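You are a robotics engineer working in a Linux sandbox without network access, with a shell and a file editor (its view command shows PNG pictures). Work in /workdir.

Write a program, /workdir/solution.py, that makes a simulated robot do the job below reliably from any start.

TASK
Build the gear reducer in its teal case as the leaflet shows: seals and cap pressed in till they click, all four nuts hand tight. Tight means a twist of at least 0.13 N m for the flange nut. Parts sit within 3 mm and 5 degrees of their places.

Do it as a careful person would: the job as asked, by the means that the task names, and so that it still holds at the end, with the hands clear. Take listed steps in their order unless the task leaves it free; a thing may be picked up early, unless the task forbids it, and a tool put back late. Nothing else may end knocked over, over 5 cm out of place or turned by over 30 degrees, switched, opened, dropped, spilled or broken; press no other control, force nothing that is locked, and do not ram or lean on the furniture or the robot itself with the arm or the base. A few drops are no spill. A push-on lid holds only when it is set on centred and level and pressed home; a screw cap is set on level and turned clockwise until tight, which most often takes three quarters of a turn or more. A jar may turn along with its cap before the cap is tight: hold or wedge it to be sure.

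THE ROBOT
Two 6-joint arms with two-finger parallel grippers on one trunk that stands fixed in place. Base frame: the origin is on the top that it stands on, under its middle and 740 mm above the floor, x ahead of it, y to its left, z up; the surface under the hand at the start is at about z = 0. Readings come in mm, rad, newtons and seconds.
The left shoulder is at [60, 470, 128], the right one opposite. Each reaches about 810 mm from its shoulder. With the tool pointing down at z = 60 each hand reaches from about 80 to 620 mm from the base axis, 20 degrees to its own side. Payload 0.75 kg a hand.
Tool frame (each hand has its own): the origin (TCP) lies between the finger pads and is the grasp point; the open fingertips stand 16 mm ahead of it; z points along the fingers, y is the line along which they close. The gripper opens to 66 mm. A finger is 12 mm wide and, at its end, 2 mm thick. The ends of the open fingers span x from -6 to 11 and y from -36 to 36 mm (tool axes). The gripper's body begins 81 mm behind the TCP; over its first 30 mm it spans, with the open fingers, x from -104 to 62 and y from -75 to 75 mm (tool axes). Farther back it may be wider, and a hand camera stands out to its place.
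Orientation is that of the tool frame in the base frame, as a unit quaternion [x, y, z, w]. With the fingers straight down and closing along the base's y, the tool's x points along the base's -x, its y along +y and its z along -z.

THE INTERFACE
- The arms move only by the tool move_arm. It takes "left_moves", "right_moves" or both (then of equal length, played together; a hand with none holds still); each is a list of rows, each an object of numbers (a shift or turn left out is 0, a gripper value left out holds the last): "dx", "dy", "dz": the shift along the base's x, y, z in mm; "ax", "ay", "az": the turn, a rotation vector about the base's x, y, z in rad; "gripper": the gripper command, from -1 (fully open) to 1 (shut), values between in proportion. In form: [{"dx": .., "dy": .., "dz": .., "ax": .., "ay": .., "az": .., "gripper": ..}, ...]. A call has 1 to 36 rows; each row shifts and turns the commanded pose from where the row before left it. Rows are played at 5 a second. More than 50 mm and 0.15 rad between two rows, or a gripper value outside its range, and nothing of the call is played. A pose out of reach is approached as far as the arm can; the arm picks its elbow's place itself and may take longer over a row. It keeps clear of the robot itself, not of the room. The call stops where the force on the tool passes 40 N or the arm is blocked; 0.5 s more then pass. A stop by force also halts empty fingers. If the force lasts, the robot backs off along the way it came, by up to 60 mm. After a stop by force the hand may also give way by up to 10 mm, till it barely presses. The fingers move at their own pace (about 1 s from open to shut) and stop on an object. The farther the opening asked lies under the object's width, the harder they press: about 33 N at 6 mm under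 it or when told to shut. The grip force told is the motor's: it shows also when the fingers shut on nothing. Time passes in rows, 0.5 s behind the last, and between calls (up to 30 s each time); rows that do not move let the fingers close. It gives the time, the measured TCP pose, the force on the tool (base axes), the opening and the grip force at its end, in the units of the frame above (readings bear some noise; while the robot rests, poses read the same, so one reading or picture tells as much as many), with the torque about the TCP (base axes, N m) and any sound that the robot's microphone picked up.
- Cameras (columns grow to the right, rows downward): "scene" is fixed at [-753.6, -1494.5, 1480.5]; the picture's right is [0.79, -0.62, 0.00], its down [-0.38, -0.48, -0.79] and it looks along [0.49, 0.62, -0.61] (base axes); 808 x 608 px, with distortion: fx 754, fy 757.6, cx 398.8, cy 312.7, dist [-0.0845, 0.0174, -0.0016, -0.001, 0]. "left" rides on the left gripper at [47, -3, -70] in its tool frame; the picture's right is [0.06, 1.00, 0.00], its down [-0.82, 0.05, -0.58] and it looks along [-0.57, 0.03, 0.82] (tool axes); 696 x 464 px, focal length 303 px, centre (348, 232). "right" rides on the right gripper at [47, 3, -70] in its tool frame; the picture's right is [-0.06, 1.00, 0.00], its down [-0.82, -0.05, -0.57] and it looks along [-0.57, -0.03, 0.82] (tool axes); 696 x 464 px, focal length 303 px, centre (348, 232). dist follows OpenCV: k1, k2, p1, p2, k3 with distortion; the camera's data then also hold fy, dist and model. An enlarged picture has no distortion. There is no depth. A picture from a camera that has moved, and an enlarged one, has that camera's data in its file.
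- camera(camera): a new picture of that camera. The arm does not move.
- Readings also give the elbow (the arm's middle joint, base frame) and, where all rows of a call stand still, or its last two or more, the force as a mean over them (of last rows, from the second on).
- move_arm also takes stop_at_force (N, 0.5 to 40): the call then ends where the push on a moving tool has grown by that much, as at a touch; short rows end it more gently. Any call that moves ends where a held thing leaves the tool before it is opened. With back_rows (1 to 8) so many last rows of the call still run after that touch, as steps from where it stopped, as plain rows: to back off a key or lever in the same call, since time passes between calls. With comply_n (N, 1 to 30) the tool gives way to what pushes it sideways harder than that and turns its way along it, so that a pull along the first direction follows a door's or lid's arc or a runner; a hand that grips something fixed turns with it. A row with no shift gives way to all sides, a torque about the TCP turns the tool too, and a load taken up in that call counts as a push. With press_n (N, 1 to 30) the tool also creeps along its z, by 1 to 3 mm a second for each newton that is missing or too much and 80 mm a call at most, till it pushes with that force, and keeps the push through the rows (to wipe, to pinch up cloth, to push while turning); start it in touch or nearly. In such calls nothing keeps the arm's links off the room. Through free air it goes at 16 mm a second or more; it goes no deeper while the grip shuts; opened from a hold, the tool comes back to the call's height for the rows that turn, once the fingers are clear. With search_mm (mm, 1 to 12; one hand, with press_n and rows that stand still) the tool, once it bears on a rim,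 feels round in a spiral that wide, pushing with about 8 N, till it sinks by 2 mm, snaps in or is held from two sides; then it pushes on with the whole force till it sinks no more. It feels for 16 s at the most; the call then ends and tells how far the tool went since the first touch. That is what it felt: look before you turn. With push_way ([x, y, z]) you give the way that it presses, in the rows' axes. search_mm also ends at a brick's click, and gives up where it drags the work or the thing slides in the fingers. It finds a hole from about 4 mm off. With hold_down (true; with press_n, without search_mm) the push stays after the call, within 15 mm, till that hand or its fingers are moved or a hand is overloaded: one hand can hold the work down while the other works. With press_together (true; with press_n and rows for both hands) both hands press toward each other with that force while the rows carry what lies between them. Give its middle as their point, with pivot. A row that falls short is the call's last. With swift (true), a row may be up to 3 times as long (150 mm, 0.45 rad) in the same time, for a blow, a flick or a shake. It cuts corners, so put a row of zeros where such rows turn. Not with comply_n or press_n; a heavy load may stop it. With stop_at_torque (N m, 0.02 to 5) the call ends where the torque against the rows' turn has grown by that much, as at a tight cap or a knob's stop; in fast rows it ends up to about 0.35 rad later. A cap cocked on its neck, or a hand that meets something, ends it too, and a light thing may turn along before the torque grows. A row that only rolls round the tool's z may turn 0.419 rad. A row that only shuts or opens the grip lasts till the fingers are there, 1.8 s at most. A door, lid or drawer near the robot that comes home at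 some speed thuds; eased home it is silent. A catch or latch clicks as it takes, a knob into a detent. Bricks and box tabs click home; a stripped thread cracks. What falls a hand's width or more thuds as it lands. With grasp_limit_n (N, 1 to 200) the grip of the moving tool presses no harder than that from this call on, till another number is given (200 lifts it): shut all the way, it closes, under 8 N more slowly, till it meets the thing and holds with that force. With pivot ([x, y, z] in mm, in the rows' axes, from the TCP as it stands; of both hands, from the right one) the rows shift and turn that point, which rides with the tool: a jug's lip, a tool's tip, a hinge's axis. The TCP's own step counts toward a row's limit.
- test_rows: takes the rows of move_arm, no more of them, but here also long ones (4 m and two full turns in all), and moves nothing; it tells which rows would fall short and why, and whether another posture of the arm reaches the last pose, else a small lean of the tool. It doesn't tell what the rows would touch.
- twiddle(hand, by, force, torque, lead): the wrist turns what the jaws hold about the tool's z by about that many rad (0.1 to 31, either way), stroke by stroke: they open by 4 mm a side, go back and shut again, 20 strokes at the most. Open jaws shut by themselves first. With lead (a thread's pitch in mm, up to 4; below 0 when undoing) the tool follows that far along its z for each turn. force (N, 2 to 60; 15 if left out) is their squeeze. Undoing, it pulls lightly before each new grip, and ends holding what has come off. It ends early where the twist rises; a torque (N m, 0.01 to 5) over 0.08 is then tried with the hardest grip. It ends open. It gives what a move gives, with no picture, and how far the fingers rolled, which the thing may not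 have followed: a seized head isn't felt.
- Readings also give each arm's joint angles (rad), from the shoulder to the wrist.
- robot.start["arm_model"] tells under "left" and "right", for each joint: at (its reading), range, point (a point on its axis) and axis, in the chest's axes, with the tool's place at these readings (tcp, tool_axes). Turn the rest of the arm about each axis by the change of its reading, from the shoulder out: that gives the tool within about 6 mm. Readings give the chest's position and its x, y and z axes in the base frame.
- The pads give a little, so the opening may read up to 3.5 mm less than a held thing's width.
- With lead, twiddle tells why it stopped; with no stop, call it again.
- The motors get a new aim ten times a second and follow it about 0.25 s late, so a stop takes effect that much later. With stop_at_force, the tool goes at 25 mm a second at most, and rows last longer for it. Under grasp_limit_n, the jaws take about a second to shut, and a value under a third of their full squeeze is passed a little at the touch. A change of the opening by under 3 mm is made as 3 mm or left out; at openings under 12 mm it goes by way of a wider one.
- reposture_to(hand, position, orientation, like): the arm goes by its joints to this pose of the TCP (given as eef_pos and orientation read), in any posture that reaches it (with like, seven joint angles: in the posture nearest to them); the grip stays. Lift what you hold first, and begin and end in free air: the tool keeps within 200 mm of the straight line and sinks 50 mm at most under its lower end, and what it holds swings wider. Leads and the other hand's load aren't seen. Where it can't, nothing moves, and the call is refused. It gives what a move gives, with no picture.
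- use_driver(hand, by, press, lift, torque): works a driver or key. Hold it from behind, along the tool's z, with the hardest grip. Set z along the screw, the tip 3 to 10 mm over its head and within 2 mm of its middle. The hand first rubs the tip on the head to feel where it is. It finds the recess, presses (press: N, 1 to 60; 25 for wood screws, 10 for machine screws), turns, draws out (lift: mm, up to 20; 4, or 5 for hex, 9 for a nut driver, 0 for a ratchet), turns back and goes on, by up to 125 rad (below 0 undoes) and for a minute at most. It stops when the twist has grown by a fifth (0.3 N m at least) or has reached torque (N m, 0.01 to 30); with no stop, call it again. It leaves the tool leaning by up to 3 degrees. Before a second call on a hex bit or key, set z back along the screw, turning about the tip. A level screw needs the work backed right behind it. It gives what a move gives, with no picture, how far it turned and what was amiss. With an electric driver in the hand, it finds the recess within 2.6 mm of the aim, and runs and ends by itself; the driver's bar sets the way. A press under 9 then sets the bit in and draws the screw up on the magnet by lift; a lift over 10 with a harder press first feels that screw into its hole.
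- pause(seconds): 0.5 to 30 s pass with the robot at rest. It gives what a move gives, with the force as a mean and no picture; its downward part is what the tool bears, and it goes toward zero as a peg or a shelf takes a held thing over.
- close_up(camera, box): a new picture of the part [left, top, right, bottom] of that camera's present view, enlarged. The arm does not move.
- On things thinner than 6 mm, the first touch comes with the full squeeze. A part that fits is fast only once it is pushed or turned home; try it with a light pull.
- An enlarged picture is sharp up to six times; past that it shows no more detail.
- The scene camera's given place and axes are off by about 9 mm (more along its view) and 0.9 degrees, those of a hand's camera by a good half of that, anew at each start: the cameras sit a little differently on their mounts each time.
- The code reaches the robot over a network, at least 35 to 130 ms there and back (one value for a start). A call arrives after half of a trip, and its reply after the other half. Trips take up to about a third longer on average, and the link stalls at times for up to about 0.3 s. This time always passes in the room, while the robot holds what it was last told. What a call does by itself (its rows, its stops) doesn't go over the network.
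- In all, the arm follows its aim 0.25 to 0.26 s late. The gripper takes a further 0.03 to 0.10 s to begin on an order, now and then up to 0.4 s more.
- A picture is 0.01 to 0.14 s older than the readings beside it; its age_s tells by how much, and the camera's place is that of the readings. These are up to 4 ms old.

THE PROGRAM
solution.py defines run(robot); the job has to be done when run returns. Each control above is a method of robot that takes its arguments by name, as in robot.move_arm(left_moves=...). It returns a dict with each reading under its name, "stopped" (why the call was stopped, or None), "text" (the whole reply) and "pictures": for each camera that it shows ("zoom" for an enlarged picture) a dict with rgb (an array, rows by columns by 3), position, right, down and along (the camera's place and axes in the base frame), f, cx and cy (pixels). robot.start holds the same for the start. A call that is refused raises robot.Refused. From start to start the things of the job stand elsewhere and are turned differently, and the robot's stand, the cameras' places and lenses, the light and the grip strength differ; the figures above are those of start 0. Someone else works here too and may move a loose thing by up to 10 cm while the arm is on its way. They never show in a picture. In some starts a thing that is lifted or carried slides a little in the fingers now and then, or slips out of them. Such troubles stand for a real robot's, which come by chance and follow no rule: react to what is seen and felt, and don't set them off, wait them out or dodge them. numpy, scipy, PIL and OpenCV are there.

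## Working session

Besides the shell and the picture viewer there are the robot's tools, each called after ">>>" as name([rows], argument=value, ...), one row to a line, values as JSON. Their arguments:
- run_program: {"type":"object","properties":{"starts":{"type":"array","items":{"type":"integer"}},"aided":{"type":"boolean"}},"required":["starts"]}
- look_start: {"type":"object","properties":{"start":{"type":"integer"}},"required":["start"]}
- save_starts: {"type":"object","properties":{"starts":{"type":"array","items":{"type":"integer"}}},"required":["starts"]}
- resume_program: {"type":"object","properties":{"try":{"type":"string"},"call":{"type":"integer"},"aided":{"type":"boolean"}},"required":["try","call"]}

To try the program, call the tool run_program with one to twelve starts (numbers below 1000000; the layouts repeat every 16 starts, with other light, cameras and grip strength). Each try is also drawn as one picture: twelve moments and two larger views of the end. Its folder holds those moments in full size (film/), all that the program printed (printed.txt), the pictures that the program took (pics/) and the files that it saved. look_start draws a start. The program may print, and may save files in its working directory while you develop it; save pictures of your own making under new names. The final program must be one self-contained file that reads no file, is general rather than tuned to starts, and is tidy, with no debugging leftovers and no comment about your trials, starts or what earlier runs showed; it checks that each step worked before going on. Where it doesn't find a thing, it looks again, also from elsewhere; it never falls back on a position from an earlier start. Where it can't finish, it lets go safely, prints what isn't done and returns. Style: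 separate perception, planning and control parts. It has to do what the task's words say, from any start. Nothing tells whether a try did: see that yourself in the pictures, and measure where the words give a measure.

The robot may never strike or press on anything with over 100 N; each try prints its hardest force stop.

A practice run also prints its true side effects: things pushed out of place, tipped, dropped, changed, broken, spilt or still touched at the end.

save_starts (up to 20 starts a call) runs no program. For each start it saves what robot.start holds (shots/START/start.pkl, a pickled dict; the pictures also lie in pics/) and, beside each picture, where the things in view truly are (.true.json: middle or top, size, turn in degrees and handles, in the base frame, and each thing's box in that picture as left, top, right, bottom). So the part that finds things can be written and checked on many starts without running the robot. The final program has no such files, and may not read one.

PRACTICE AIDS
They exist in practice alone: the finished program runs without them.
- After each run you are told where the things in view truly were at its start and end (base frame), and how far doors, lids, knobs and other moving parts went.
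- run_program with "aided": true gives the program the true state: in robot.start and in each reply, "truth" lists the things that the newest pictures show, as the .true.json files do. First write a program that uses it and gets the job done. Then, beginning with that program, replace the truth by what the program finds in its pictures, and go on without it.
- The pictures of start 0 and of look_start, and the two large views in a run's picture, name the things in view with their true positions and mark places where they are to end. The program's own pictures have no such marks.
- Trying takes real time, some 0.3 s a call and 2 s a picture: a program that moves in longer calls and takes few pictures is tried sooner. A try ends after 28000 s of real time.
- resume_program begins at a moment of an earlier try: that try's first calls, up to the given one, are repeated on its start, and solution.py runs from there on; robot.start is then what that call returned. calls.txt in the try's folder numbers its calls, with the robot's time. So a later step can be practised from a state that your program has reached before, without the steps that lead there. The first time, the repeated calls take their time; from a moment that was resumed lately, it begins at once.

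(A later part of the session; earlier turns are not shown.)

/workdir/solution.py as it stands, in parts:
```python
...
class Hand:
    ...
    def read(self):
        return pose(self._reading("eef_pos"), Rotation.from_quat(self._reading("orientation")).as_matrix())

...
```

```bash
cd /workdir; cat src/k_hand.py src/l_cell.py
```

```text
# ======================================================================================
# CONTROL: the arms
# ======================================================================================

ROW_KEYS = ("dx", "dy", "dz", "ax", "ay", "az")
WIDEST = 66.0
FINGERTIPS = np.array([PAD, 0, TIP])
# How widely each joint's resting place scatters from move to move.
SCATTER = np.array([1.7, 1.5, 4.0, 1.9, 3.5, 2.4]) / 1000
# Joint steps too small to be worth starting: the other joints make up for them.
STICKING = np.array([0.4, 13.0, 1.0, 1.0, 0.8, 1.5]) / 1000


class Trouble(Exception):
    """Something did not work as it should, and may be tried again."""


class Missing(Trouble):
    """A part is not where it was thought to be."""


class Slipped(Trouble):
    """A part has left the fingers."""


class Hopeless(Exception):
    """The job cannot be finished."""


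def joint_play(arm, q):
    """Half the play that friction leaves between each joint and its command."""
    span = length((arm.tool(q)[:3, 3] - arm.shoulder)[:2])
    return np.array([2.6, 2 + 0.03 * span, 6.5, 3.2, 2.5, 2.4]) / 1000


class Link:
    """The robot with its newest readings and a count of the clicks that it has heard."""

    def __init__(self, robot):
        self.robot, self.readings, self.clicks = robot, robot.start, 0

    def move(self, **arguments):
        """Plays one call. Gives why it was stopped, refused or fell short, or None."""
        try:
            self.readings = self.robot.move_arm(**arguments)
        except self.robot.Refused as refusal:
            return f"refused: {refusal}"
        lines = self.readings["text"].splitlines()
        self.clicks += any(line.startswith("heard") and ("snap" in line or "click" in line) for line in lines)
        return self.readings["stopped"] or next((line for line in lines if "out of reach" in line), None)

    def picture(self, camera, box=None):
        reply = self.robot.camera(camera=camera) if box is None else self.robot.close_up(camera=camera, box=box)
        return reply["pictures"][camera if box is None else "zoom"]


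class Hand:
    """An arm with its gripper and camera. Its goals are true poses of the tool."""

    def __init__(self, link, side, calibration):
        self.link, self.side, self.calibration = link, side, calibration
        self.arm = calibration.arms[side]
        self.lose_course()
        self.unloaded = 0.0         # the highest upward force read in free air hereabouts
        self.camera = View(link.readings["pictures"][side], side, self.read, self.opening)

    def _reading(self, name):
        return self.link.readings[f"{self.side}_{name}"]

    @property
    def read(self):
        return pose(self._reading("eef_pos"), Rotation.from_quat(self._reading("orientation")).as_matrix())

    @property
    def tool(self):
        return self.calibration.tool(self.side, self.read)

    @property
    def opening(self):
        return self._reading("gripper_width")

    @property
    def force(self):
        return np.array(self._reading("wrist_force"))

    @property
    def torque(self):
        return np.array(self._reading("torque"))

    @property
    def squeeze(self):
        return self._reading("gripper_force")

    # ---- pictures

    def _view(self, picture):
        return self.calibration.place(View(picture, self.side, self.read, self.opening))

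    def look(self, points=None):
        """A picture, enlarged to hold these points if any are given."""
        if points is None:
            return self._view(self.link.picture(self.side))
        camera, size = self.camera, np.array(self.camera.rgb.shape[1::-1])
        camera.pose = self.tool @ self.calibration.mount(camera)
        pixels = np.clip(camera.project(points), 0, size)
        half = size / 2 * np.clip((np.ptp(pixels, axis=0) / size).max(), 1 / 6, 1)
        middle = np.clip((pixels.min(0) + pixels.max(0)) / 2, half, size - half)
        return self._view(self.link.picture(self.side, [int(edge) for edge in np.r_[middle - half, middle + half]]))

    def look_wide(self):
        """All that lies under and ahead of the hand, enlarged twice."""
        height, width = self.camera.rgb.shape[:2]
        return self._view(side_by_side(*(self.link.picture(self.side, [left, 0, left + width // 2, height // 2])
                                         for left in (0, width // 2))))

    # ---- where the joints rest, their scatter apart

    def lose_course(self):
        self.course, self.doubt = self.arm.solve(self.read), np.full(6, 0.02 ** 2)
        self.bearing = np.zeros(6)      # the way that each joint last moved
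        self.sag = np.zeros(6)          # how far each joint's command lies beyond it, play apart

    def correct_course(self):
        """A Kalman step with the readings of a hand that touches nothing."""
        surprise = self.arm.solve(self.read) - self.course
        doubt = np.maximum(self.doubt, surprise ** 2 - 4 * SCATTER ** 2)
        gain = doubt / (doubt + SCATTER ** 2)
        self.course, self.doubt = self.course + gain * surprise, doubt * (1 - gain)
        self.sag = np.clip(self.sag - gain * surprise, -0.08, 0.08)

    @property
    def aim(self):
        """Where the tool would rest if it touched nothing."""
        return self.calibration.tool(self.side, self.arm.tool(self.course))

    # ---- motions

    def _joint_path(self, goals, pace, point):
        """Joint angles, row by row, along straight legs. A wide turn follows the joints' own way."""
        path, start = [], self.arm.tool(self.course)
        for goal in goals:
            end = self.calibration.reading_for(self.side, goal)
            q_start, q_end = self.arm.solve(start), self.arm.solve(end)
            step, roll = difference(end, start), abs(q_end - q_start)[5]
            count = int(np.ceil(max(length(step[:3]) / pace, max(length(step[3:]), roll) / 0.135, 1e-6)))
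            for share in np.arange(1, count + 1) / count:
                tool = nudged(start, share * step)
                if max(length(step[3:]), roll) > 0.6:
                    tool[:3, :3] = self.arm.tool(q_start + share * (q_end - q_start))[:3, :3]
                path.append(self.arm.solve(within_reach(self.arm, tool, 5, point)))
            start = end
        return path

    def _rows(self, path, point):
        """Rows that lead the joints along a path, taking up their play where they turn back."""
        now, bearing, moving = self.course, self.bearing, np.zeros(6, bool)
        rows, command = [], self.arm.tool(now + self.sag + bearing * joint_play(self.arm, now))
        for q in path:
            going = np.ones(6, bool)
            for joint in (1, 2, 3, 0, 4, 5):
                step = q[joint] - now[joint]
                going[joint] = abs(step) > STICKING[joint] or moving[joint] and step * bearing[joint] > 0
                if not going[joint]:
                    q = self.arm.with_joints_held(q, now, ~going, point)
            bearing = np.where(going, np.sign(q - now), bearing)
            now, moving, last = q, moving | going, command
            command = self.arm.tool(now + self.sag + bearing * joint_play(self.arm, now))
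            step = difference(command, last)
            count = int(np.ceil(max(length(step[:3]) / 49.5, length(step[3:]) / 0.148, 1e-6)))
            rows += [dict(zip(ROW_KEYS, map(float, step / count))) for _ in range(count)]
        self.doubt = self.doubt + (0.025 * length(now - self.course)) ** 2 + (0.25 * SCATTER) ** 2
        self.doubt += (0.15 * (bearing - self.bearing) * joint_play(self.arm, now)) ** 2
        self.course, self.bearing = now, bearing
        return rows

    def play(self, rows, **options):
        """Plays rows. Gives why they were stopped, or None."""
        for first in range(0, len(rows), 36):
            stopped = self.link.move(**{f"{self.side}_moves": rows[first:first + 36]}, **options)
            if stopped:
                self.lose_course()
                if "left the tool" in stopped:
                    raise Slipped(f"the {self.side} hand has lost its part")
                return stopped
        return None

    def move(self, *goals, point=FINGERTIPS, pace=45.0, opening=None, touch=False, **options):
        """Moves through the goals. 'point' rides on the tool and is kept on its course most exactly."""
        rows = self._rows(self._joint_path(goals, pace, point), point) + [{"dz": 0.0}] * 2
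        if opening is not None:
            rows[0]["gripper"] = self._grip_value(opening)
        stopped = self.play(rows, **options)
        if stopped and "robot's body" in stopped and length((goals[-1] - self.tool)[:3, 3]) > 3:
            self.arm.barred.append(goals[-1])
        if not (stopped or touch):
            self.correct_course()
            self.unloaded = max(self.unloaded, self.force[2])
        return stopped

    def travel(self, goal, level, pace=45.0, **options):
        """Goes up to a level, across and down to the goal. An arm that falls behind goes on more slowly."""
        for slower in (1.0, 0.5, 0.25, 0.1):
            ends = [within_reach(self.arm, raised(end, level - end[2, 3])) for end in (self.aim, goal) if end[2, 3] < level - 5]
            stopped = self.move(*ends, goal, pace=slower * pace, **options)
            if not stopped:
                self.unloaded = self.force[2]
                return
            if "force" in stopped or "outside" in stopped:
                break
        raise Trouble(f"the {self.side} arm was stopped on its way")

    def rise(self, height):
        """Goes straight up, gently at first."""
        aim = self.aim
        self.move(raised(aim, min(12.0, height)), raised(aim, height), pace=12)

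    def settle(self, goal, point=FINGERTIPS, sideways=1.0, upward=1.5, tries=3):
        """Moves in free air until a point that rides on the tool is where the goal puts it."""
        for _ in range(tries):
            miss = carry(goal, point) - carry(self.tool, point)
            if length(miss[:2]) < sideways and abs(miss[2]) < upward:
                return
            self.move(goal, point=point, pace=12)

    def above(self, goal, point=FINGERTIPS):
        return (carry(self.tool, point) - carry(goal, point))[2]

    @property
    def push(self):
        """How hard the tool bears on something below it."""
        return self.force[2] - self.unloaded

    def lower(self, goal, point=FINGERTIPS, pace=4.0, push=5.0):
        """Goes down to a goal, aiming deeper while the joints stay behind, unless it takes more than this push.

        Gives by how much it last aimed deeper.
        """
        deeper = 0.0
        for _ in range(5):
            stopped = self.move(raised(goal, -deeper), point=point, pace=pace, touch=True)
            if stopped or self.above(goal, point) < 1.2 or self.push > push:
                break
            deeper += np.clip(self.above(goal, point), 1.5, 6)
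        return deeper

    def descend(self, goal):
        """Lowers the fingers to where they may touch something. Tells whether they got there."""
        deeper = self.lower(goal, pace=6)
        if self.above(goal) < -1.2:
            self.move(raised(goal, -deeper - 0.7 * self.above(goal)), touch=True)
        return self.above(goal) < 2.0

    def bear_down(self, force, clicks):
        """Pushes down harder and harder, up to a force or until more than so many clicks are heard, and eases off."""
        depth = 0.0
        while self.link.clicks == clicks and self.force[2] < force and depth < 1.8 * force:
            step = float(np.clip(0.7 * (force - self.force[2]), 3, 12))
            if self.play([{"dz": -step / 3}] * 3 + [{"dz": 0.0}] * 2):
                return
            depth += step
            note("   bear", depth, self.force, self.tool[:3, 3])
        if depth:
            self.play([{"dz": depth / 4}] * 4)

    @staticmethod
    def _grip_value(opening):
        return float(np.clip(1 - 2 * opening / WIDEST, -1, 1))

    def grip(self, opening):
        """Sets the fingers and waits for them."""
        self.play([{"gripper": self._grip_value(opening)}])
        return self.opening

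# ======================================================================================
# CONTROL: looking round and calibrating
# ======================================================================================

CLEAR_LEVEL = 165.0
# Where each hand stops to look at the bench, and how far it leans forward there.
SWEEPS = {"left": [(380, 140, 0.15), (250, 130, -0.03), (110, 150, -0.1), (250, 340, -0.08), (440, 340, 0.0)],
          "right": [(390, -130, 0.15), (250, -120, -0.03), (110, -140, -0.1), (150, -340, -0.1), (280, -400, -0.05),
                    (380, -290, 0.0), (440, -420, 0.0), (540, -330, 0.15)]}


class Cell:
    """The two hands and what is known of their surroundings."""

    def __init__(self, robot):
        self.link = Link(robot)
        chest = np.array(robot.start["chest position"])
        self.arms = {side: Kinematics(robot.start["arm_model"][side], chest) for side in SIDES}
        self.calibration = Calibration(self.arms)
        self.hands = {side: Hand(self.link, side, self.calibration) for side in SIDES}
        self.active = self.hands["left"]

    @property
    def case(self):
        return self.calibration.case()

    @property
    def turns(self):
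        """Both sides, first that of the hand which has the bench."""
        return sorted(SIDES, key=lambda side: side != self.active.side)

    def park(self, hand):
        """Takes a hand to its own side, out of the other one's way."""
        goal = pose([330, hand.arm.shoulder[1] * 0.88, 260], tool_axes(0))
        if length(difference(goal, hand.tool)[:3]) > 30:
            hand.travel(goal, CLEAR_LEVEL + 30)

    def take(self, side):
        """Gives one hand the bench."""
        self.park(self.hands["left" if side == "right" else "right"])
        self.active = self.hands[side]
        return self.active

    def view_of(self, target, swing):
        """Brings a hand to where its camera looks down on a point."""
        stands = {side: viewpoint(hand, target, max(175.0, 240 - target[2]), swing) for side, hand in self.hands.items()}
        hand = self.take(max(stands, key=lambda side: lean_of(stands[side]) + 0.2 * (side == self.active.side)))
        hand.travel(stands[hand.side], CLEAR_LEVEL - 15)
        hand.grip(WIDEST)
        return hand

    def calibrate_fingers(self, hand):
        """Learns how a camera sits on its hand from pictures of the fingers at three openings."""
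        learned = 0
        for opening in (32, 48, WIDEST, 22, 40, 56):
            hand.grip(opening)
            view = hand.look(carry(hand.tool, [[20, -48, TIP], [-30, 48, 0]]))
            fit = fit_fingers(view, 4 if learned else 18)
            learned += fit.share > 0.62 and self.calibration.learn_fingers(view, fit)
            note("fingers", hand.side, opening, round(fit.share, 2), learned, deg(difference(fit.pose, view.tool)))
            if learned == 3:
                return
        if not learned:
            raise Hopeless(f"the {hand.side} camera does not show its fingers as expected")

    def sweep(self, hand, variant=0):
        """Pictures of one half of the bench from high up. Each variant looks from other places."""
        views = []
        for x, y, lean in SWEEPS[hand.side]:
            stand = pose([x, y, 290], tool_axes(0, lean))
            if variant:
                other = pose(stand[:3, 3] + 40 * radial(2.4 * variant), tool_axes(0.3 * (-1) ** variant, lean))
                stand = other if reachable(hand.arm, other) else stand
            hand.travel(within_reach(hand.arm, stand), CLEAR_LEVEL, opening=WIDEST)
            views.append(hand.look_wide())
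        return views

    def sweep_again(self, variant):
        """New pictures of the whole bench."""
        return [view for side in self.turns for view in self.sweep(self.take(side), variant)]

    def look_round_case(self):
        """Pictures of the case from all sides."""
        views = []
        for side in self.turns:
            hand = self.take(side)
            for swing in (-2.2, 0.0, 2.2):
                hand.travel(viewpoint(hand, carry(self.case, CASE_MIDDLE), 290, swing), CLEAR_LEVEL, opening=WIDEST)
                views.append(hand.look_wide())
        return views

    def calibrate_arm(self, hand, spins):
        """Looks at the empty case in several postures and learns the arm's errors from it."""
        learned = 0
        postures = [(250, 0, 0), (235, -0.9, 0.1), (250, -0.4, 0.45), (235, 0.9, 0.1), (300, 0.4, -0.15), (225, 0, 0.2)]
        for distance, swing, lean in 2 * postures:
            hand.travel(viewpoint(hand, carry(self.case, CASE_MIDDLE), distance, swing, lean), CLEAR_LEVEL - 25)
            view = hand.look()
            if learned:
                start = best_shifts(view, empty_case, self.case, 8, 2)[0]
                fit = fit_shape(view, empty_case, start, spread(10, 3), [4, 3, 2, 1.5, 1, 1])
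            else:
                fit = search_case(view, self.case, spins)
                if len(spins) > 1 and fit.share > 0.42:
                    self.calibration.rough_case = pose(self.case[:3, 3], turn(heading(fit.pose[:3, 0]) * Z))
            learned += fit.share > 0.42 and self.calibration.learn_case(view, fit)
            note("case", hand.side, round(fit.share, 2), learned)
            if learned == len(postures):
                return
        if learned < 3:
            raise Hopeless(f"the {hand.side} camera does not find the case")

    def look_round(self):
        """Calibrates both arms and gives pictures of the whole bench."""
        views = []
        for side in SIDES:
            hand = self.take(side)
            views += self.sweep(hand)
            self.calibrate_fingers(hand)
        rough = spot_case([self.calibration.place(view) for view in views])
        if rough is None:
            raise Hopeless("the case is not in sight")
        self.calibration.rough_case = pose(rough)
        for side, spins in (("right", np.arange(0, 2 * np.pi, rad(15))), ("left", [0.0])):
            hand = self.take(side)
            hand.grip(WIDEST)
            self.calibrate_arm(hand, spins)
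        return [self.calibration.place(view) for view in views]
```

```bash
cd /workdir; cp solution.py /tmp/dev058.py; rm -rf /tmp/src_058; cp -r src /tmp/src_058; python -c "import ast;ast.parse(open('solution.py').read())"; df -h /workdir | tail -1; free -m | head -2
```

```text
/dev/vda        252G   24G   58G  29% /
               total        used        free      shared  buff/cache   available
Mem:            3984         414        1837          13        2011        3570
```

>>> run_program(starts=[1028,1029,1030,1031,1032,1033,1034,1035,1036,1037,1038,1039])

```text
start 1028: the program ran to its end; ended at 2500 s after 1595 calls; force stops 0; side effects: none; picture: runs/058_start1028/film.png
truly, at the start (base frame, mm): small ball bearing middle [229.0, -134.0, 6.0], turned 152.0 degrees; small ball bearing middle [243.0, -62.0, 6.0], turned 88.0 degrees; large ball bearing middle [261.0, -448.0, 6.0], turned -11.0 degrees; small ball bearing middle [149.0, 0.0, 6.0], turned 113.0 degrees; small ball bearing middle [410.0, -272.0, 6.0], turned 167.0 degrees; large ball bearing middle [111.0, -259.0, 6.0], turned -94.0 degrees; hollow output shaft middle [518.0, 91.0, 44.0], turned -137.0 degrees; input pinion shaft middle [291.0, -352.0, 52.0], turned 99.0 degrees; layshaft gear middle [544.0, -324.0, 34.0], turned 106.0 degrees; bronze output wheel middle [308.0, 139.0, 13.0], turned -82.0 degrees; spacer sleeve middle [511.0, 34.0, 8.0], turned 14.0 degrees; green gasket middle [305.0, 344.0, 11.0], turned -90.0 degrees; gear case cover middle [475.0, 251.0, 12.0], turned -90.0 degrees; small oil seal middle [213.0, -300.0, 4.0], turned 24.0 degrees; blind cap middle [284.0, -204.0, 4.0], turned -25.0 degrees; large oil seal middle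 [337.0, -281.0, 4.0], turned -85.0 degrees
truly, at the end (base frame, mm): hollow output shaft middle [410.0, -70.0, 62.0], turned -156.0 degrees; input pinion shaft middle [410.0, 36.0, 70.0], turned 120.0 degrees; green gasket middle [410.0, -24.0, 69.0], turned -90.0 degrees; gear case cover middle [410.0, -24.0, 81.0], turned -90.0 degrees; small oil seal middle [410.0, 36.0, 91.0], turned 24.0 degrees; blind cap middle [410.0, -12.0, 91.0], turned -27.0 degrees; large oil seal middle [410.0, -70.0, 92.0], turned -64.0 degrees; flange nut middle [359.0, 32.0, 90.0], turned -93.0 degrees; flange nut middle [346.0, -70.0, 90.0], turned 84.0 degrees; flange nut middle [461.0, 32.0, 90.0], turned 94.0 degrees; flange nut middle [474.0, -70.0, 90.0], turned -156.0 degrees; torch middle [670.0, 420.0, 22.0], turned -65.0 degrees
large bearing in the cover: the large bearing is not where it was
layshaft's bearing in the cover: the right hand has lost its part
nut 3: the left hand has lost its part
built

start 1029: the program ran to its end; ended at 2049 s after 1261 calls; force stops 0; side effects: none; picture: runs/058_start1029/film.png
truly, at the start (base frame, mm): small ball bearing middle [185.0, 124.0, 6.0], turned -140.0 degrees; small ball bearing middle [342.0, -331.0, 6.0], turned 61.0 degrees; large ball bearing middle [128.0, -32.0, 6.0], turned -26.0 degrees; small ball bearing middle [372.0, -261.0, 6.0], turned 59.0 degrees; small ball bearing middle [384.0, -431.0, 6.0], turned -101.0 degrees; large ball bearing middle [75.0, -295.0, 6.0], turned 103.0 degrees; hollow output shaft middle [178.0, -179.0, 44.0], turned -14.0 degrees; input pinion shaft middle [498.0, -226.0, 52.0], turned -35.0 degrees; layshaft gear middle [565.0, -370.0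, 34.0], turned -169.0 degrees; bronze output wheel middle [91.0, 248.0, 13.0], turned 86.0 degrees; spacer sleeve middle [250.0, 167.0, 8.0], turned 62.0 degrees; green gasket middle [255.0, 394.0, 11.0], turned -90.0 degrees; gear case cover middle [425.0, 301.0, 12.0], turned -90.0 degrees; small oil seal middle [300.0, -238.0, 4.0], turned -160.0 degrees; blind cap middle [95.0, -125.0, 4.0], turned 90.0 degrees; large oil seal middle [188.0, -357.0, 4.0], turned 163.0 degrees
truly, at the end (base frame, mm): hollow output shaft middle [360.0, -20.0, 62.0], turned -25.0 degrees; input pinion shaft middle [360.0, 86.0, 70.0], turned -9.0 degrees; green gasket middle [360.0, 26.0, 69.0], turned -90.0 degrees; gear case cover middle [360.0, 26.0, 81.0], turned -90.0 degrees; small oil seal middle [361.0, 86.0, 91.0], turned -142.0 degrees; blind cap middle [361.0, 38.0, 91.0], turned 131.0 degrees; large oil seal middle [360.0, -20.0, 92.0], turned -177.0 degrees; flange nut middle [411.0, 82.0, 90.0], turned 91.0 degrees; flange nut middle [424.0, -20.0, 90.0], turned 97.0 degrees; flange nut middle [309.0, 82.0, 90.0], turned -152.0 degrees; flange nut middle [296.0, -20.0, 90.0], turned -3.0 degrees; torch middle [620.0, 470.0, 22.0], turned -65.0 degrees
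large bearing in the case: the large bearing is not where it was
built

start 1030: the program ran to its end; ended at 2168 s after 1270 calls; force stops 0; side effects: none; picture: runs/058_start1030/film.png
truly, at the start (base frame, mm): small ball bearing middle [231.0, -432.0, 6.0], turned 165.0 degrees; small ball bearing middle [85.0, -23.0, 6.0], turned -80.0 degrees; large ball bearing middle [220.0, -240.0, 6.0], turned -91.0 degrees; small ball bearing middle [254.0, -308.0, 6.0], turned 39.0 degrees; small ball bearing middle [191.0, -172.0, 6.0], turned 1.0 degrees; large ball bearing middle [376.0, -420.0, 6.0], turned 9.0 degrees; hollow output shaft middle [460.0, -75.0, 44.0], turned 2.0 degrees; input pinion shaft middle [581.0, -266.0, 15.0], turned -90.0 degrees; layshaft gear middle [540.0, -376.0, 34.0], turned -27.0 degrees; bronze output wheel middle [133.0, 160.0, 13.0], turned 5.0 degrees; spacer sleeve middle [225.0, -90.0, 8.0], turned 165.0 degrees; green gasket middle [255.0, 344.0, 11.0], turned -90.0 degrees; gear case cover middle [462.0, 338.0, 12.0], turned -87.0 degrees; blind cap middle [323.0, -336.0, 4.0], turned 108.0 degrees; large oil seal middle [318.0, -221.0, 4.0], turned -38.0 degrees; flange nut middle [236.0, 60.0, 6.0], turned -109.0 degrees
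truly, at the end (base frame, mm): hollow output shaft middle [360.0, -70.0, 62.0], turned 44.0 degrees; input pinion shaft middle [360.0, 36.0, 70.0], turned -21.0 degrees; green gasket middle [360.0, -23.0, 69.0], turned -90.0 degrees; gear case cover middle [360.0, -24.0, 81.0], turned -90.0 degrees; small oil seal middle [360.0, 36.0, 91.0], turned 162.0 degrees; blind cap middle [360.0, -12.0, 91.0], turned 138.0 degrees; large oil seal middle [360.0, -70.0, 92.0], turned -30.0 degrees; flange nut middle [411.0, 32.0, 90.0], turned -127.0 degrees; flange nut middle [296.0, -70.0, 90.0], turned -153.0 degrees; flange nut middle [424.0, -70.0, 90.0], turned 94.0 degrees; flange nut middle [309.0, 32.0, 90.0], turned 102.0 degrees; torch middle [620.0, 420.0, 22.0], turned -65.0 degrees
layshaft: the right hand has lost its part
large seal: the right hand has lost its part
built

start 1031: the program ran to its end; ended at 2108 s after 1275 calls; force stops 0; side effects: none; picture: runs/058_start1031/film.png
truly, at the start (base frame, mm): small ball bearing middle [285.0, -423.0, 6.0], turned 26.0 degrees; small ball bearing middle [65.0, -294.0, 6.0], turned -18.0 degrees; large ball bearing middle [339.0, -259.0, 6.0], turned 11.0 degrees; small ball bearing middle [406.0, -204.0, 6.0], turned -97.0 degrees; small ball bearing middle [82.0, -151.0, 6.0], turned 148.0 degrees; large ball bearing middle [232.0, -156.0, 6.0], turned 159.0 degrees; hollow output shaft middle [280.0, -55.0, 44.0], turned 128.0 degrees; input pinion shaft middle [342.0, -349.0, 52.0], turned 108.0 degrees; layshaft gear middle [434.0, -327.0, 34.0], turned -142.0 degrees; bronze output wheel middle [306.0, 166.0, 13.0], turned -85.0 degrees; spacer sleeve middle [519.0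, 58.0, 8.0], turned 85.0 degrees; green gasket middle [305.0, 344.0, 11.0], turned -90.0 degrees; gear case cover middle [475.0, 251.0, 12.0], turned -90.0 degrees; small oil seal middle [259.0, -279.0, 4.0], turned -72.0 degrees; blind cap middle [274.0, -349.0, 4.0], turned 28.0 degrees; large oil seal middle [559.0, -457.0, 4.0], turned -83.0 degrees
truly, at the end (base frame, mm): hollow output shaft middle [410.0, -70.0, 62.0], turned 117.0 degrees; input pinion shaft middle [410.0, 36.0, 70.0], turned 158.0 degrees; green gasket middle [410.0, -24.0, 69.0], turned -90.0 degrees; gear case cover middle [410.0, -24.0, 81.0], turned -90.0 degrees; small oil seal middle [411.0, 36.0, 91.0], turned -51.0 degrees; blind cap middle [411.0, -12.0, 91.0], turned 47.0 degrees; large oil seal middle [410.0, -70.0, 92.0], turned -33.0 degrees; flange nut middle [474.0, -70.0, 90.0], turned 84.0 degrees; flange nut middle [359.0, 32.0, 90.0], turned 87.0 degrees; flange nut middle [346.0, -70.0, 90.0], turned 30.0 degrees; flange nut middle [461.0, 32.0, 90.0], turned -22.0 degrees; torch middle [670.0, 420.0, 22.0], turned -65.0 degrees
nut 1: the nut is not in its place
built

start 1032: the program ran to its end; ended at 2011 s after 1255 calls; force stops 0; side effects: none; picture: runs/058_start1032/film.png
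truly, at the start (base frame, mm): small ball bearing middle [165.0, -11.0, 6.0], turned -40.0 degrees; small ball bearing middle [98.0, -147.0, 6.0], turned -32.0 degrees; large ball bearing middle [540.0, -412.0, 6.0], turned -62.0 degrees; small ball bearing middle [92.0, -326.0, 6.0], turned 73.0 degrees; small ball bearing middle [513.0, -149.0, 6.0], turned -35.0 degrees; large ball bearing middle [324.0, -404.0, 6.0], turned 20.0 degrees; hollow output shaft middle [407.0, -468.0, 44.0], turned -108.0 degrees; input pinion shaft middle [456.0, -282.0, 52.0], turned -55.0 degrees; layshaft gear middle [638.0, -332.0, 34.0], turned 23.0 degrees; bronze output wheel middle [258.0, 148.0, 13.0], turned -178.0 degrees; spacer sleeve middle [227.0, -48.0, 8.0], turned 70.0 degrees; green gasket middle [305.0, 344.0, 11.0], turned -90.0 degrees; gear case cover middle [475.0, 251.0, 12.0], turned -90.0 degrees; small oil seal middle [264.0, 24.0, 4.0], turned 40.0 degrees; blind cap middle [264.0, -110.0, 4.0], turned 3.0 degrees; large oil seal middle [327.0, -217.0, 4.0], turned 26.0 degrees
truly, at the end (base frame, mm): hollow output shaft middle [410.0, -70.0, 62.0], turned -57.0 degrees; input pinion shaft middle [410.0, 36.0, 70.0], turned -23.0 degrees; green gasket middle [410.0, -24.0, 69.0], turned -90.0 degrees; gear case cover middle [410.0, -24.0, 81.0], turned -90.0 degrees; small oil seal middle [410.0, 36.0, 91.0], turned 50.0 degrees; blind cap middle [410.0, -12.0, 91.0], turned 49.0 degrees; large oil seal middle [410.0, -70.0, 92.0], turned 36.0 degrees; flange nut middle [359.0, 32.0, 90.0], turned 163.0 degrees; flange nut middle [346.0, -70.0, 90.0], turned -104.0 degrees; flange nut middle [461.0, 32.0, 90.0], turned 92.0 degrees; flange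 nut middle [474.0, -70.0, 90.0], turned -70.0 degrees; torch middle [670.0, 420.0, 22.0], turned -65.0 degrees
cap: the cap is not where it was
built

start 1033: the program ran to its end; ended at 2343 s after 1373 calls; force stops 0; side effects: none; picture: runs/058_start1033/film.png
truly, at the start (base frame, mm): small ball bearing middle [261.0, -149.0, 6.0], turned -80.0 degrees; small ball bearing middle [242.0, -261.0, 6.0], turned -97.0 degrees; large ball bearing middle [368.0, -389.0, 6.0], turned -123.0 degrees; small ball bearing middle [232.0, -29.0, 6.0], turned -4.0 degrees; small ball bearing middle [586.0, -246.0, 6.0], turned 68.0 degrees; large ball bearing middle [149.0, -312.0, 6.0], turned -144.0 degrees; hollow output shaft middle [188.0, -171.0, 44.0], turned 94.0 degrees; input pinion shaft middle [83.0, -139.0, 52.0], turned 153.0 degrees; layshaft gear middle [574.0, -376.0, 34.0], turned 11.0 degrees; bronze output wheel middle [221.0, 192.0, 13.0], turned -102.0 degrees; spacer sleeve middle [228.0, 101.0, 8.0], turned -2.0 degrees; green gasket middle [255.0, 394.0, 11.0], turned -90.0 degrees; gear case cover middle [425.0, 301.0, 12.0], turned -90.0 degrees; small oil seal middle [100.0, -57.0, 4.0], turned 158.0 degrees; blind cap middle [334.0, -174.0, 4.0], turned -160.0 degrees; large oil seal middle [214.0, -407.0, 4.0], turned 90.0 degrees
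truly, at the end (base frame, mm): hollow output shaft middle [360.0, -20.0, 62.0], turned 82.0 degrees; input pinion shaft middle [360.0, 86.0, 70.0], turned -173.0 degrees; green gasket middle [360.0, 26.0, 69.0], turned -90.0 degrees; gear case cover middle [361.0, 26.0, 81.0], turned -90.0 degrees; small oil seal middle [361.0, 86.0, 91.0], turned 180.0 degrees; blind cap middle [361.0, 38.0, 91.0], turned -151.0 degrees; large oil seal middle [361.0, -20.0, 92.0], turned 59.0 degrees; flange nut middle [309.0, 82.0, 90.0], turned 43.0 degrees; flange nut middle [296.0, -20.0, 90.0], turned -92.0 degrees; flange nut middle [411.0, 82.0, 90.0], turned 172.0 degrees; flange nut middle [424.0, -20.0, 90.0], turned 151.0 degrees; torch middle [620.0, 470.0, 22.0], turned -65.0 degrees
large bearing in the case: the large bearing is not in its place
hollow shaft: the right hand has lost its part
built

start 1034: the program ran to its end; ended at 1926 s after 1115 calls; force stops 0; side effects: none; picture: runs/058_start1034/film.png
truly, at the start (base frame, mm): small ball bearing middle [302.0, -362.0, 6.0], turned -40.0 degrees; small ball bearing middle [174.0, 53.0, 6.0], turned -71.0 degrees; large ball bearing middle [376.0, -295.0, 6.0], turned 154.0 degrees; small ball bearing middle [470.0, 136.0, 6.0], turned 164.0 degrees; small ball bearing middle [81.0, -101.0, 6.0], turned -52.0 degrees; large ball bearing middle [470.0, -78.0, 6.0], turned -20.0 degrees; hollow output shaft middle [555.0, -256.0, 44.0], turned -179.0 degrees; input pinion shaft middle [218.0, -83.0, 52.0], turned 158.0 degrees; layshaft gear middle [506.0, -370.0, 34.0], turned -10.0 degrees; bronze output wheel middle [127.0, 208.0, 13.0], turned 16.0 degrees; spacer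 sleeve middle [274.0, 250.0, 8.0], turned 170.0 degrees; green gasket middle [255.0, 394.0, 11.0], turned -90.0 degrees; gear case cover middle [425.0, 301.0, 12.0], turned -90.0 degrees; small oil seal middle [173.0, -161.0, 4.0], turned -116.0 degrees; blind cap middle [323.0, -149.0, 4.0], turned -161.0 degrees; large oil seal middle [89.0, -292.0, 4.0], turned -65.0 degrees
truly, at the end (base frame, mm): hollow output shaft middle [360.0, -20.0, 62.0], turned -139.0 degrees; input pinion shaft middle [360.0, 86.0, 70.0], turned -174.0 degrees; green gasket middle [361.0, 26.0, 69.0], turned -90.0 degrees; gear case cover middle [361.0, 26.0, 81.0], turned -90.0 degrees; small oil seal middle [361.0, 86.0, 91.0], turned -86.0 degrees; blind cap middle [361.0, 38.0, 91.0], turned -148.0 degrees; large oil seal middle [361.0, -20.0, 92.0], turned -84.0 degrees; flange nut middle [309.0, 82.0, 90.0], turned 163.0 degrees; flange nut middle [411.0, 82.0, 90.0], turned -71.0 degrees; flange nut middle [296.0, -20.0, 90.0], turned 152.0 degrees; flange nut middle [424.0, -20.0, 90.0], turned -27.0 degrees; torch middle [620.0, 470.0, 22.0], turned -65.0 degrees
built

start 1035: the program ran to its end; ended at 1396 s after 809 calls; force stops 0; side effects: none; picture: runs/058_start1035/film.png
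truly, at the start (base frame, mm): small ball bearing middle [251.0, 50.0, 6.0], turned -124.0 degrees; small ball bearing middle [315.0, -217.0, 6.0], turned -145.0 degrees; large ball bearing middle [346.0, -329.0, 6.0], turned 149.0 degrees; small ball bearing middle [271.0, -133.0, 6.0], turned 121.0 degrees; small ball bearing middle [93.0, -255.0, 6.0], turned -53.0 degrees; large ball bearing middle [215.0, -393.0, 6.0], turned -60.0 degrees; hollow output shaft middle [637.0, -304.0, 44.0], turned -59.0 degrees; input pinion shaft middle [420.0, -249.0, 52.0], turned -61.0 degrees; layshaft gear middle [437.0, -439.0, 34.0], turned 15.0 degrees; bronze output wheel middle [270.0, 166.0, 13.0], turned -89.0 degrees; spacer sleeve middle [107.0, 10.0, 8.0], turned 160.0 degrees; green gasket middle [305.0, 344.0, 11.0], turned -90.0 degrees; gear case cover middle [475.0, 251.0, 12.0], turned -90.0 degrees; small oil seal middle [123.0, -113.0, 4.0], turned 109.0 degrees; blind cap middle [155.0, -185.0, 4.0], turned -114.0 degrees; large oil seal middle [167.0, -296.0, 4.0], turned -67.0 degrees
truly, at the end (base frame, mm): small ball bearing middle [410.0, 36.0, 23.0], turned -58.0 degrees; small ball bearing middle [315.0, -217.0, 6.0], turned -145.0 degrees; large ball bearing middle [346.0, -329.0, 6.0], turned 149.0 degrees; small ball bearing middle [271.0, -133.0, 6.0], turned 121.0 degrees; small ball bearing middle [410.0, -12.0, 23.0], turned -132.0 degrees; large ball bearing middle [410.0, -70.0, 23.0], turned -97.0 degrees; hollow output shaft middle [410.0, -70.0, 62.0], turned -58.0 degrees; input pinion shaft middle [420.0, -249.0, 52.0], turned -61.0 degrees; layshaft gear middle [437.0, -439.0, 34.0], turned 15.0 degrees; bronze output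 wheel middle [284.0, 90.0, 18.0], turned -93.0 degrees; spacer sleeve middle [107.0, 10.0, 8.0], turned 160.0 degrees; green gasket middle [305.0, 344.0, 11.0], turned -90.0 degrees; gear case cover middle [475.0, 251.0, 12.0], turned -90.0 degrees; small oil seal middle [123.0, -113.0, 4.0], turned 109.0 degrees; blind cap middle [155.0, -185.0, 4.0], turned -114.0 degrees; large oil seal middle [167.0, -296.0, 4.0], turned -67.0 degrees
wheel: the left hand has lost its part
wheel: the wheel is not where it was
wheel: the wheel is not where it was
wheel: the wheel is not where it was
wheel: the wheel does not enter its place
wheel: the wheel is not where it was
wheel: the wheel is not where it was
wheel: the wheel is not where it was
Stopped: the wheel could not be fitted wheel

start 1036: the program ran to its end; ended at 2222 s after 1381 calls; force stops 0; side effects: none; picture: runs/058_start1036/film.png
truly, at the start (base frame, mm): small ball bearing middle [352.0, -295.0, 6.0], turned 10.0 degrees; small ball bearing middle [417.0, -485.0, 6.0], turned -38.0 degrees; large ball bearing middle [161.0, -320.0, 6.0], turned -104.0 degrees; small ball bearing middle [228.0, -110.0, 6.0], turned 89.0 degrees; small ball bearing middle [231.0, -461.0, 6.0], turned 71.0 degrees; large ball bearing middle [411.0, -208.0, 6.0], turned -164.0 degrees; hollow output shaft middle [515.0, -158.0, 44.0], turned 22.0 degrees; input pinion shaft middle [635.0, -330.0, 52.0], turned -12.0 degrees; layshaft gear middle [500.0, -368.0, 38.0], turned -90.0 degrees; bronze output wheel middle [317.0, 172.0, 13.0], turned -88.0 degrees; spacer sleeve middle [131.0, 46.0, 8.0], turned -96.0 degrees; green gasket middle [305.0, 344.0, 11.0], turned -90.0 degrees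; gear case cover middle [475.0, 251.0, 12.0], turned -90.0 degrees; small oil seal middle [272.0, -370.0, 4.0], turned 37.0 degrees; blind cap middle [425.0, -362.0, 4.0], turned -90.0 degrees; large oil seal middle [345.0, -411.0, 4.0], turned -175.0 degrees
truly, at the end (base frame, mm): hollow output shaft middle [410.0, -70.0, 62.0], turned 42.0 degrees; input pinion shaft middle [410.0, 36.0, 70.0], turned 27.0 degrees; green gasket middle [410.0, -24.0, 69.0], turned -90.0 degrees; gear case cover middle [410.0, -24.0, 81.0], turned -90.0 degrees; small oil seal middle [411.0, 36.0, 91.0], turned 69.0 degrees; blind cap middle [411.0, -12.0, 91.0], turned -61.0 degrees; large oil seal middle [410.0, -70.0, 92.0], turned -135.0 degrees; flange nut middle [474.0, -70.0, 90.0], turned -38.0 degrees; flange nut middle [359.0, 32.0, 90.0], turned 45.0 degrees; flange nut middle [461.0, 32.0, 90.0], turned -164.0 degrees; flange nut middle [346.0, -70.0, 90.0], turned -40.0 degrees; torch middle [670.0, 420.0, 22.0], turned -65.0 degrees
nut 2: the nut is not where it was
built

start 1037: the program ran to its end; ended at 1795 s after 1077 calls; force stops 0; side effects: none; picture: runs/058_start1037/film.png
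truly, at the start (base frame, mm): small ball bearing middle [92.0, -56.0, 6.0], turned -115.0 degrees; small ball bearing middle [181.0, -78.0, 6.0], turned 28.0 degrees; large ball bearing middle [188.0, -251.0, 6.0], turned -34.0 degrees; small ball bearing middle [469.0, -103.0, 6.0], turned -37.0 degrees; small ball bearing middle [245.0, -77.0, 6.0], turned 126.0 degrees; large ball bearing middle [433.0, -464.0, 6.0], turned 66.0 degrees; hollow output shaft middle [459.0, 80.0, 44.0], turned -26.0 degrees; input pinion shaft middle [183.0, -404.0, 52.0], turned 129.0 degrees; layshaft gear middle [328.0, -421.0, 34.0], turned 115.0 degrees; bronze output wheel middle [117.0, 108.0, 13.0], turned -28.0 degrees; spacer sleeve middle [230.0, 141.0, 8.0], turned -77.0 degrees; green gasket middle [255.0, 344.0, 11.0], turned -90.0 degrees; gear case cover middle [425.0, 251.0, 12.0], turned -90.0 degrees; small oil seal middle [392.0, -257.0, 4.0], turned -151.0 degrees; blind cap middle [320.0, -302.0, 4.0], turned 150.0 degrees; large oil seal middle [577.0, -324.0, 4.0], turned -17.0 degrees
truly, at the end (base frame, mm): hollow output shaft middle [360.0, -70.0, 62.0], turned -35.0 degrees; input pinion shaft middle [360.0, 36.0, 70.0], turned 44.0 degrees; green gasket middle [360.0, -24.0, 69.0], turned -90.0 degrees; gear case cover middle [360.0, -24.0, 81.0], turned -90.0 degrees; small oil seal middle [361.0, 36.0, 91.0], turned -114.0 degrees; blind cap middle [360.0, -12.0, 91.0], turned -178.0 degrees; large oil seal middle [360.0, -70.0, 92.0], turned 13.0 degrees; flange nut middle [411.0, 32.0, 90.0], turned 42.0 degrees; flange nut middle [296.0, -70.0, 90.0], turned -139.0 degrees; flange nut middle [424.0, -70.0, 90.0], turned -39.0 degrees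; flange nut middle [309.0, 32.0, 90.0], turned 101.0 degrees; torch middle [620.0, 420.0, 22.0], turned -65.0 degrees
built

start 1038: the program ran to its end; ended at 1982 s after 1172 calls; force stops 0; side effects: none; picture: runs/058_start1038/film.png
truly, at the start (base frame, mm): small ball bearing middle [183.0, -428.0, 6.0], turned -13.0 degrees; small ball bearing middle [159.0, -217.0, 6.0], turned 14.0 degrees; large ball bearing middle [151.0, -148.0, 6.0], turned -61.0 degrees; small ball bearing middle [239.0, -128.0, 6.0], turned 121.0 degrees; small ball bearing middle [276.0, -286.0, 6.0], turned 2.0 degrees; large ball bearing middle [356.0, -237.0, 6.0], turned -146.0 degrees; hollow output shaft middle [66.0, -224.0, 44.0], turned 117.0 degrees; input pinion shaft middle [271.0, -208.0, 52.0], turned -92.0 degrees; layshaft gear middle [582.0, -330.0, 34.0], turned -22.0 degrees; bronze output wheel middle [203.0, 144.0, 13.0], turned -91.0 degrees; spacer sleeve middle [80.0, 23.0, 8.0], turned 158.0 degrees; green gasket middle [255.0, 344.0, 11.0], turned -90.0 degrees; gear case cover middle [425.0, 251.0, 12.0], turned -90.0 degrees; small oil seal middle [345.0, -343.0, 4.0], turned 78.0 degrees; blind cap middle [354.0, -422.0, 4.0], turned 130.0 degrees; large oil seal middle [63.0, -331.0, 4.0], turned 89.0 degrees
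truly, at the end (base frame, mm): hollow output shaft middle [360.0, -70.0, 62.0], turned 76.0 degrees; input pinion shaft middle [360.0, 36.0, 70.0], turned -67.0 degrees; green gasket middle [360.0, -24.0, 69.0], turned -90.0 degrees; gear case cover middle [360.0, -24.0, 81.0], turned -90.0 degrees; small oil seal middle [361.0, 37.0, 91.0], turned 116.0 degrees; blind cap middle [361.0, -11.0, 91.0], turned -179.0 degrees; large oil seal middle [361.0, -69.0, 92.0], turned 110.0 degrees; flange nut middle [411.0, 32.0, 90.0], turned -85.0 degrees; flange nut middle [424.0, -70.0, 90.0], turned 81.0 degrees; flange nut middle [309.0, 32.0, 90.0], turned -131.0 degrees; flange nut middle [296.0, -70.0, 90.0], turned 4.0 degrees; torch middle [620.0, 420.0, 22.0], turned -65.0 degrees
built

start 1039: the program ran to its end; ended at 2128 s after 1306 calls; force stops 0; side effects: red gasket broken; picture: runs/058_start1039/film.png
truly, at the start (base frame, mm): small ball bearing middle [183.0, -83.0, 6.0], turned -151.0 degrees; small ball bearing middle [267.0, -201.0, 6.0], turned -72.0 degrees; large ball bearing middle [62.0, -137.0, 6.0], turned 52.0 degrees; small ball bearing middle [363.0, -268.0, 6.0], turned -11.0 degrees; small ball bearing middle [258.0, -408.0, 6.0], turned -158.0 degrees; large ball bearing middle [188.0, -284.0, 6.0], turned -82.0 degrees; hollow output shaft middle [356.0, -378.0, 44.0], turned 175.0 degrees; input pinion shaft middle [182.0, -196.0, 52.0], turned 4.0 degrees; layshaft gear middle [608.0, -396.0, 34.0], turned 37.0 degrees; bronze output wheel middle [232.0, 208.0, 13.0], turned -163.0 degrees; spacer sleeve middle [197.0, 20.0, 8.0], turned 23.0 degrees; green gasket middle [252.0, 395.0, 11.0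], turned -91.0 degrees; gear case cover middle [421.0, 305.0, 12.0], turned -90.0 degrees; small oil seal middle [330.0, -201.0, 4.0], turned 76.0 degrees; blind cap middle [111.0, -27.0, 4.0], turned -43.0 degrees; large oil seal middle [552.0, -281.0, 4.0], turned -162.0 degrees
truly, at the end (base frame, mm): hollow output shaft middle [360.0, -20.0, 62.0], turned -144.0 degrees; input pinion shaft middle [360.0, 86.0, 70.0], turned -7.0 degrees; green gasket middle [360.0, 26.0, 69.0], turned -90.0 degrees; gear case cover middle [361.0, 26.0, 81.0], turned -90.0 degrees; small oil seal middle [361.0, 86.0, 91.0], turned 86.0 degrees; blind cap middle [361.0, 38.0, 91.0], turned -34.0 degrees; large oil seal middle [361.0, -20.0, 92.0], turned -122.0 degrees; flange nut middle [309.0, 82.0, 90.0], turned -23.0 degrees; flange nut middle [411.0, 82.0, 90.0], turned -8.0 degrees; flange nut middle [296.0, -20.0, 90.0], turned 28.0 degrees; flange nut middle [424.0, -20.0, 90.0], turned 153.0 degrees; torch middle [620.0, 470.0, 22.0], turned -65.0 degrees
built
```

```bash
cd /workdir; cat dev/k.sh; grep -n -A75 "STEP gasket\|begin.*gasket" runs/058_start1039/notes.txt | cut -c1-190 | head -120
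```

```text
#!/bin/bash
# k.sh run [regex-from] [lines]: the key notes
awk -v p="${2:-.}" '$0~p{f=1} f' /workdir/runs/$1/notes.txt | grep -vE "case seen|stray\?|  (go|low|bear|twist) |turned|pinch|centre|fingers |^ *[0-9]+ +[0-9]+ c[0-9]+ p[0-9]+ case " | head -${3:-80} | sed 's/  */ /g; s/^ *[0-9]* [0-9]* //; s/stopped in row [0-9]* ([a-z]* hand): //; s/; the commanded pose is now the measured one//' | cut -c1-${4:-150}
```

```bash
cd /workdir; grep -n "wheel" runs/058_start1035/notes.txt | cut -c1-220 | head -70
```

```text
19: 316   76 c80 p44 STOCK [('cover', [468.0, 265.0, 0.0], [0.99, 0.88]), ('gasket', [298.0, 358.0, 11.0], [1.0, 0.97]), ('wheel', [265.0, 167.0, 1.0], [0.95, 0.75]), ('cap', [152.0, -184.0, -0.0], [1.0, 0.74]), ('large 
103: 490  277 c207 p85 CHECKPOINT wheel 207
106: 494  280 c211 p87 PLAN wheel [264.6  167.42   1.26] left 0.0 [24.  0. 50. 50.] 21 True
107: 500  289 c215 p88 sight wheel 0.73 [ 1.67  1.27  0.75 -0.2  -0.05  0.24]
108: 502  292 c218 p89 sight wheel 0.72 [-0.22  0.15 -0.46 -0.09 -0.03  0.04]
114: 606  337 c267 p116 STOCK [('cover', [468.0, 265.0, 0.0], [0.99, 0.92]), ('gasket', [298.0, 357.0, 11.0], [1.0, 0.97]), ('wheel', [298.0, 102.0, 0.0], [0.84, 0.43]), ('cap', [153.0, -184.0, -0.0], [1.0, 0.87]), ('lar
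117: 620  371 c271 p118 PLAN wheel [298.34 102.44   0.16] left 0.0 [ 28.   0. 100. 100.] 19 True
118: 624  380 c275 p119 sight wheel 0.24 [ 1.66 -0.24 -0.37  0.02 -0.   -3.57]
119: 624  380 c275 p119 TROUBLE Missing('the wheel is not where it was')
120: 708  412 c315 p145 STOCK [('cover', [468.0, 265.0, -1.0], [0.99, 0.88]), ('gasket', [298.0, 358.0, 11.0], [0.99, 0.99]), ('wheel', [297.0, 104.0, 0.0], [0.89, 0.44]), ('cap', [152.0, -183.0, 0.0], [0.99, 0.73]), ('l
122: 725  445 c319 p147 INSPECT wheel 0.39 136 [  1.24  -1.77   0.42  10.15 -13.19   0.59]
124: 736  454 c323 p149 INSPECT wheel 0.34 120 [-0.84 -1.06 11.3  20.46  7.3  -2.05]
126: 748  464 c327 p151 INSPECT wheel 0.31 108 [ -0.02  -1.08  -0.22  -0.33 -17.22  -3.24]
131: 927  542 c351 p165 PLAN wheel [297.16 104.22   0.25] left 0.0 [24.  0. 90. 90.] 19 True
132: 932  551 c355 p166 sight wheel 0.25 [  1.79  -2.51  -0.14   0.04  -0.04 119.01]
133: 932  551 c355 p166 TROUBLE Missing('the wheel is not where it was')
134:1011  582 c395 p192 STOCK [('cover', [468.0, 265.0, -0.0], [0.99, 0.86]), ('gasket', [299.0, 357.0, 10.0], [1.0, 0.96]), ('wheel', [298.0, 101.0, 0.0], [0.85, 0.43]), ('cap', [153.0, -184.0, -0.0], [0.99, 0.83]), ('l
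136:1032  615 c399 p194 INSPECT wheel 0.32 111 [ -0.64  -2.06   7.46  14.62 -13.11  -2.67]
138:1042  624 c403 p196 INSPECT wheel 0.3 108 [-2.19 -2.05  6.12 18.58  6.29  0.35]
140:1054  634 c407 p198 INSPECT wheel 0.33 115 [ -0.93  -1.38   0.94  -1.16 -15.86  -4.86]
144:1216  713 c431 p212 PLAN wheel [298.04 101.48   0.2 ] left 0.0 [ 28.   0. 100. 100.] 19 True
145:1222  721 c435 p213 sight wheel 0.24 [ 9.55 -5.62  0.67  0.05  0.02 34.17]
146:1222  721 c435 p213 TROUBLE Missing('the wheel is not where it was')
147:1306  754 c475 p239 STOCK [('cover', [468.0, 265.0, -0.0], [0.99, 0.93]), ('gasket', [298.0, 357.0, 11.0], [1.0, 0.98]), ('wheel', [298.0, 104.0, 0.0], [0.85, 0.46]), ('cap', [152.0, -184.0, -0.0], [1.0, 0.77]), ('la
149:1332  788 c479 p241 INSPECT wheel 0.37 129 [  0.36  -1.83   3.58  14.22 -11.93  -0.  ]
151:1346  797 c483 p243 INSPECT wheel 0.31 110 [-0.11 -0.88  0.21 15.19  1.83 -4.94]
153:1360  808 c487 p245 INSPECT wheel 0.31 109 [ -0.11  -0.85   0.29   0.16 -17.35  -4.5 ]
156:1439  880 c510 p259 INSPECT wheel 0.77 311 [-0.51  0.68  2.19  0.06  0.59  0.18]
160:1446  888 c515 p261 PLAN wheel [299.51 102.94  12.38] left 0.0 [24.  0. 50. 50.] 18 True
161:1453  898 c519 p262 sight wheel 0.63 [-0.3  -2.96 -2.67 -0.34 -0.05  0.12]
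162:1457  902 c522 p263 sight wheel 0.67 [ 0.22 -0.06  0.05  0.12  0.23 -0.03]
243:1744 1126 c672 p291 TROUBLE Trouble('the wheel does not enter its place')
246:1751 1136 c677 p293 PLAN wheel [299.43  99.92   9.77] left 0.0 [24.  0. 70. 70.] 18 True
247:1759 1146 c681 p294 sight wheel 0.25 [-12.47  -1.88 -14.48  -0.18  -1.91  -3.36]
248:1759 1146 c681 p294 TROUBLE Missing('the wheel is not where it was')
249:1847 1180 c721 p320 STOCK [('cover', [468.0, 265.0, -0.0], [0.99, 0.89]), ('gasket', [299.0, 357.0, 11.0], [1.0, 0.99]), ('wheel', [280.0, 91.0, 1.0], [0.89, 0.46]), ('cap', [152.0, -184.0, 0.0], [1.0, 0.82]), ('larg
252:1865 1214 c725 p322 PLAN wheel [280.28  91.35   1.02] right 0.0 [  8.   0. 110. 110.] 28 True
253:1869 1220 c728 p323 sight wheel 0.26 [ -1.99  -2.46   0.16  -0.22   0.09 171.8 ]
254:1869 1220 c728 p323 TROUBLE Missing('the wheel is not where it was')
255:1953 1253 c768 p349 STOCK [('cover', [468.0, 265.0, -1.0], [0.99, 0.87]), ('gasket', [298.0, 357.0, 11.0], [1.0, 0.97]), ('wheel', [279.0, 91.0, 0.0], [0.75, 0.46]), ('cap', [152.0, -184.0, -0.0], [1.0, 0.82]), ('lar
257:1973 1288 c773 p351 INSPECT wheel 0.39 134 [  0.21  -1.94   3.69  13.61 -13.01   0.6 ]
259:1984 1297 c777 p353 INSPECT wheel 0.31 110 [ 0.23 -2.33 10.06 22.32  6.8  -3.81]
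261:1996 1308 c781 p355 INSPECT wheel 0.36 103 [ 0.3   2.15 12.13  4.72 23.1  -0.02]
264:2171 1387 c805 p369 PLAN wheel [279.12  91.37   0.2 ] right 0.0 [  8.   0. 240. 240.] 31 True
265:2174 1391 c808 p370 sight wheel 0.32 [-1.34 -0.73  1.96 -0.04 -0.06  1.91]
266:2174 1391 c808 p370 TROUBLE Missing('the wheel is not where it was')
267:2174 1391 c808 p370 GAVE UP Hopeless('the wheel could not be fitted')
```

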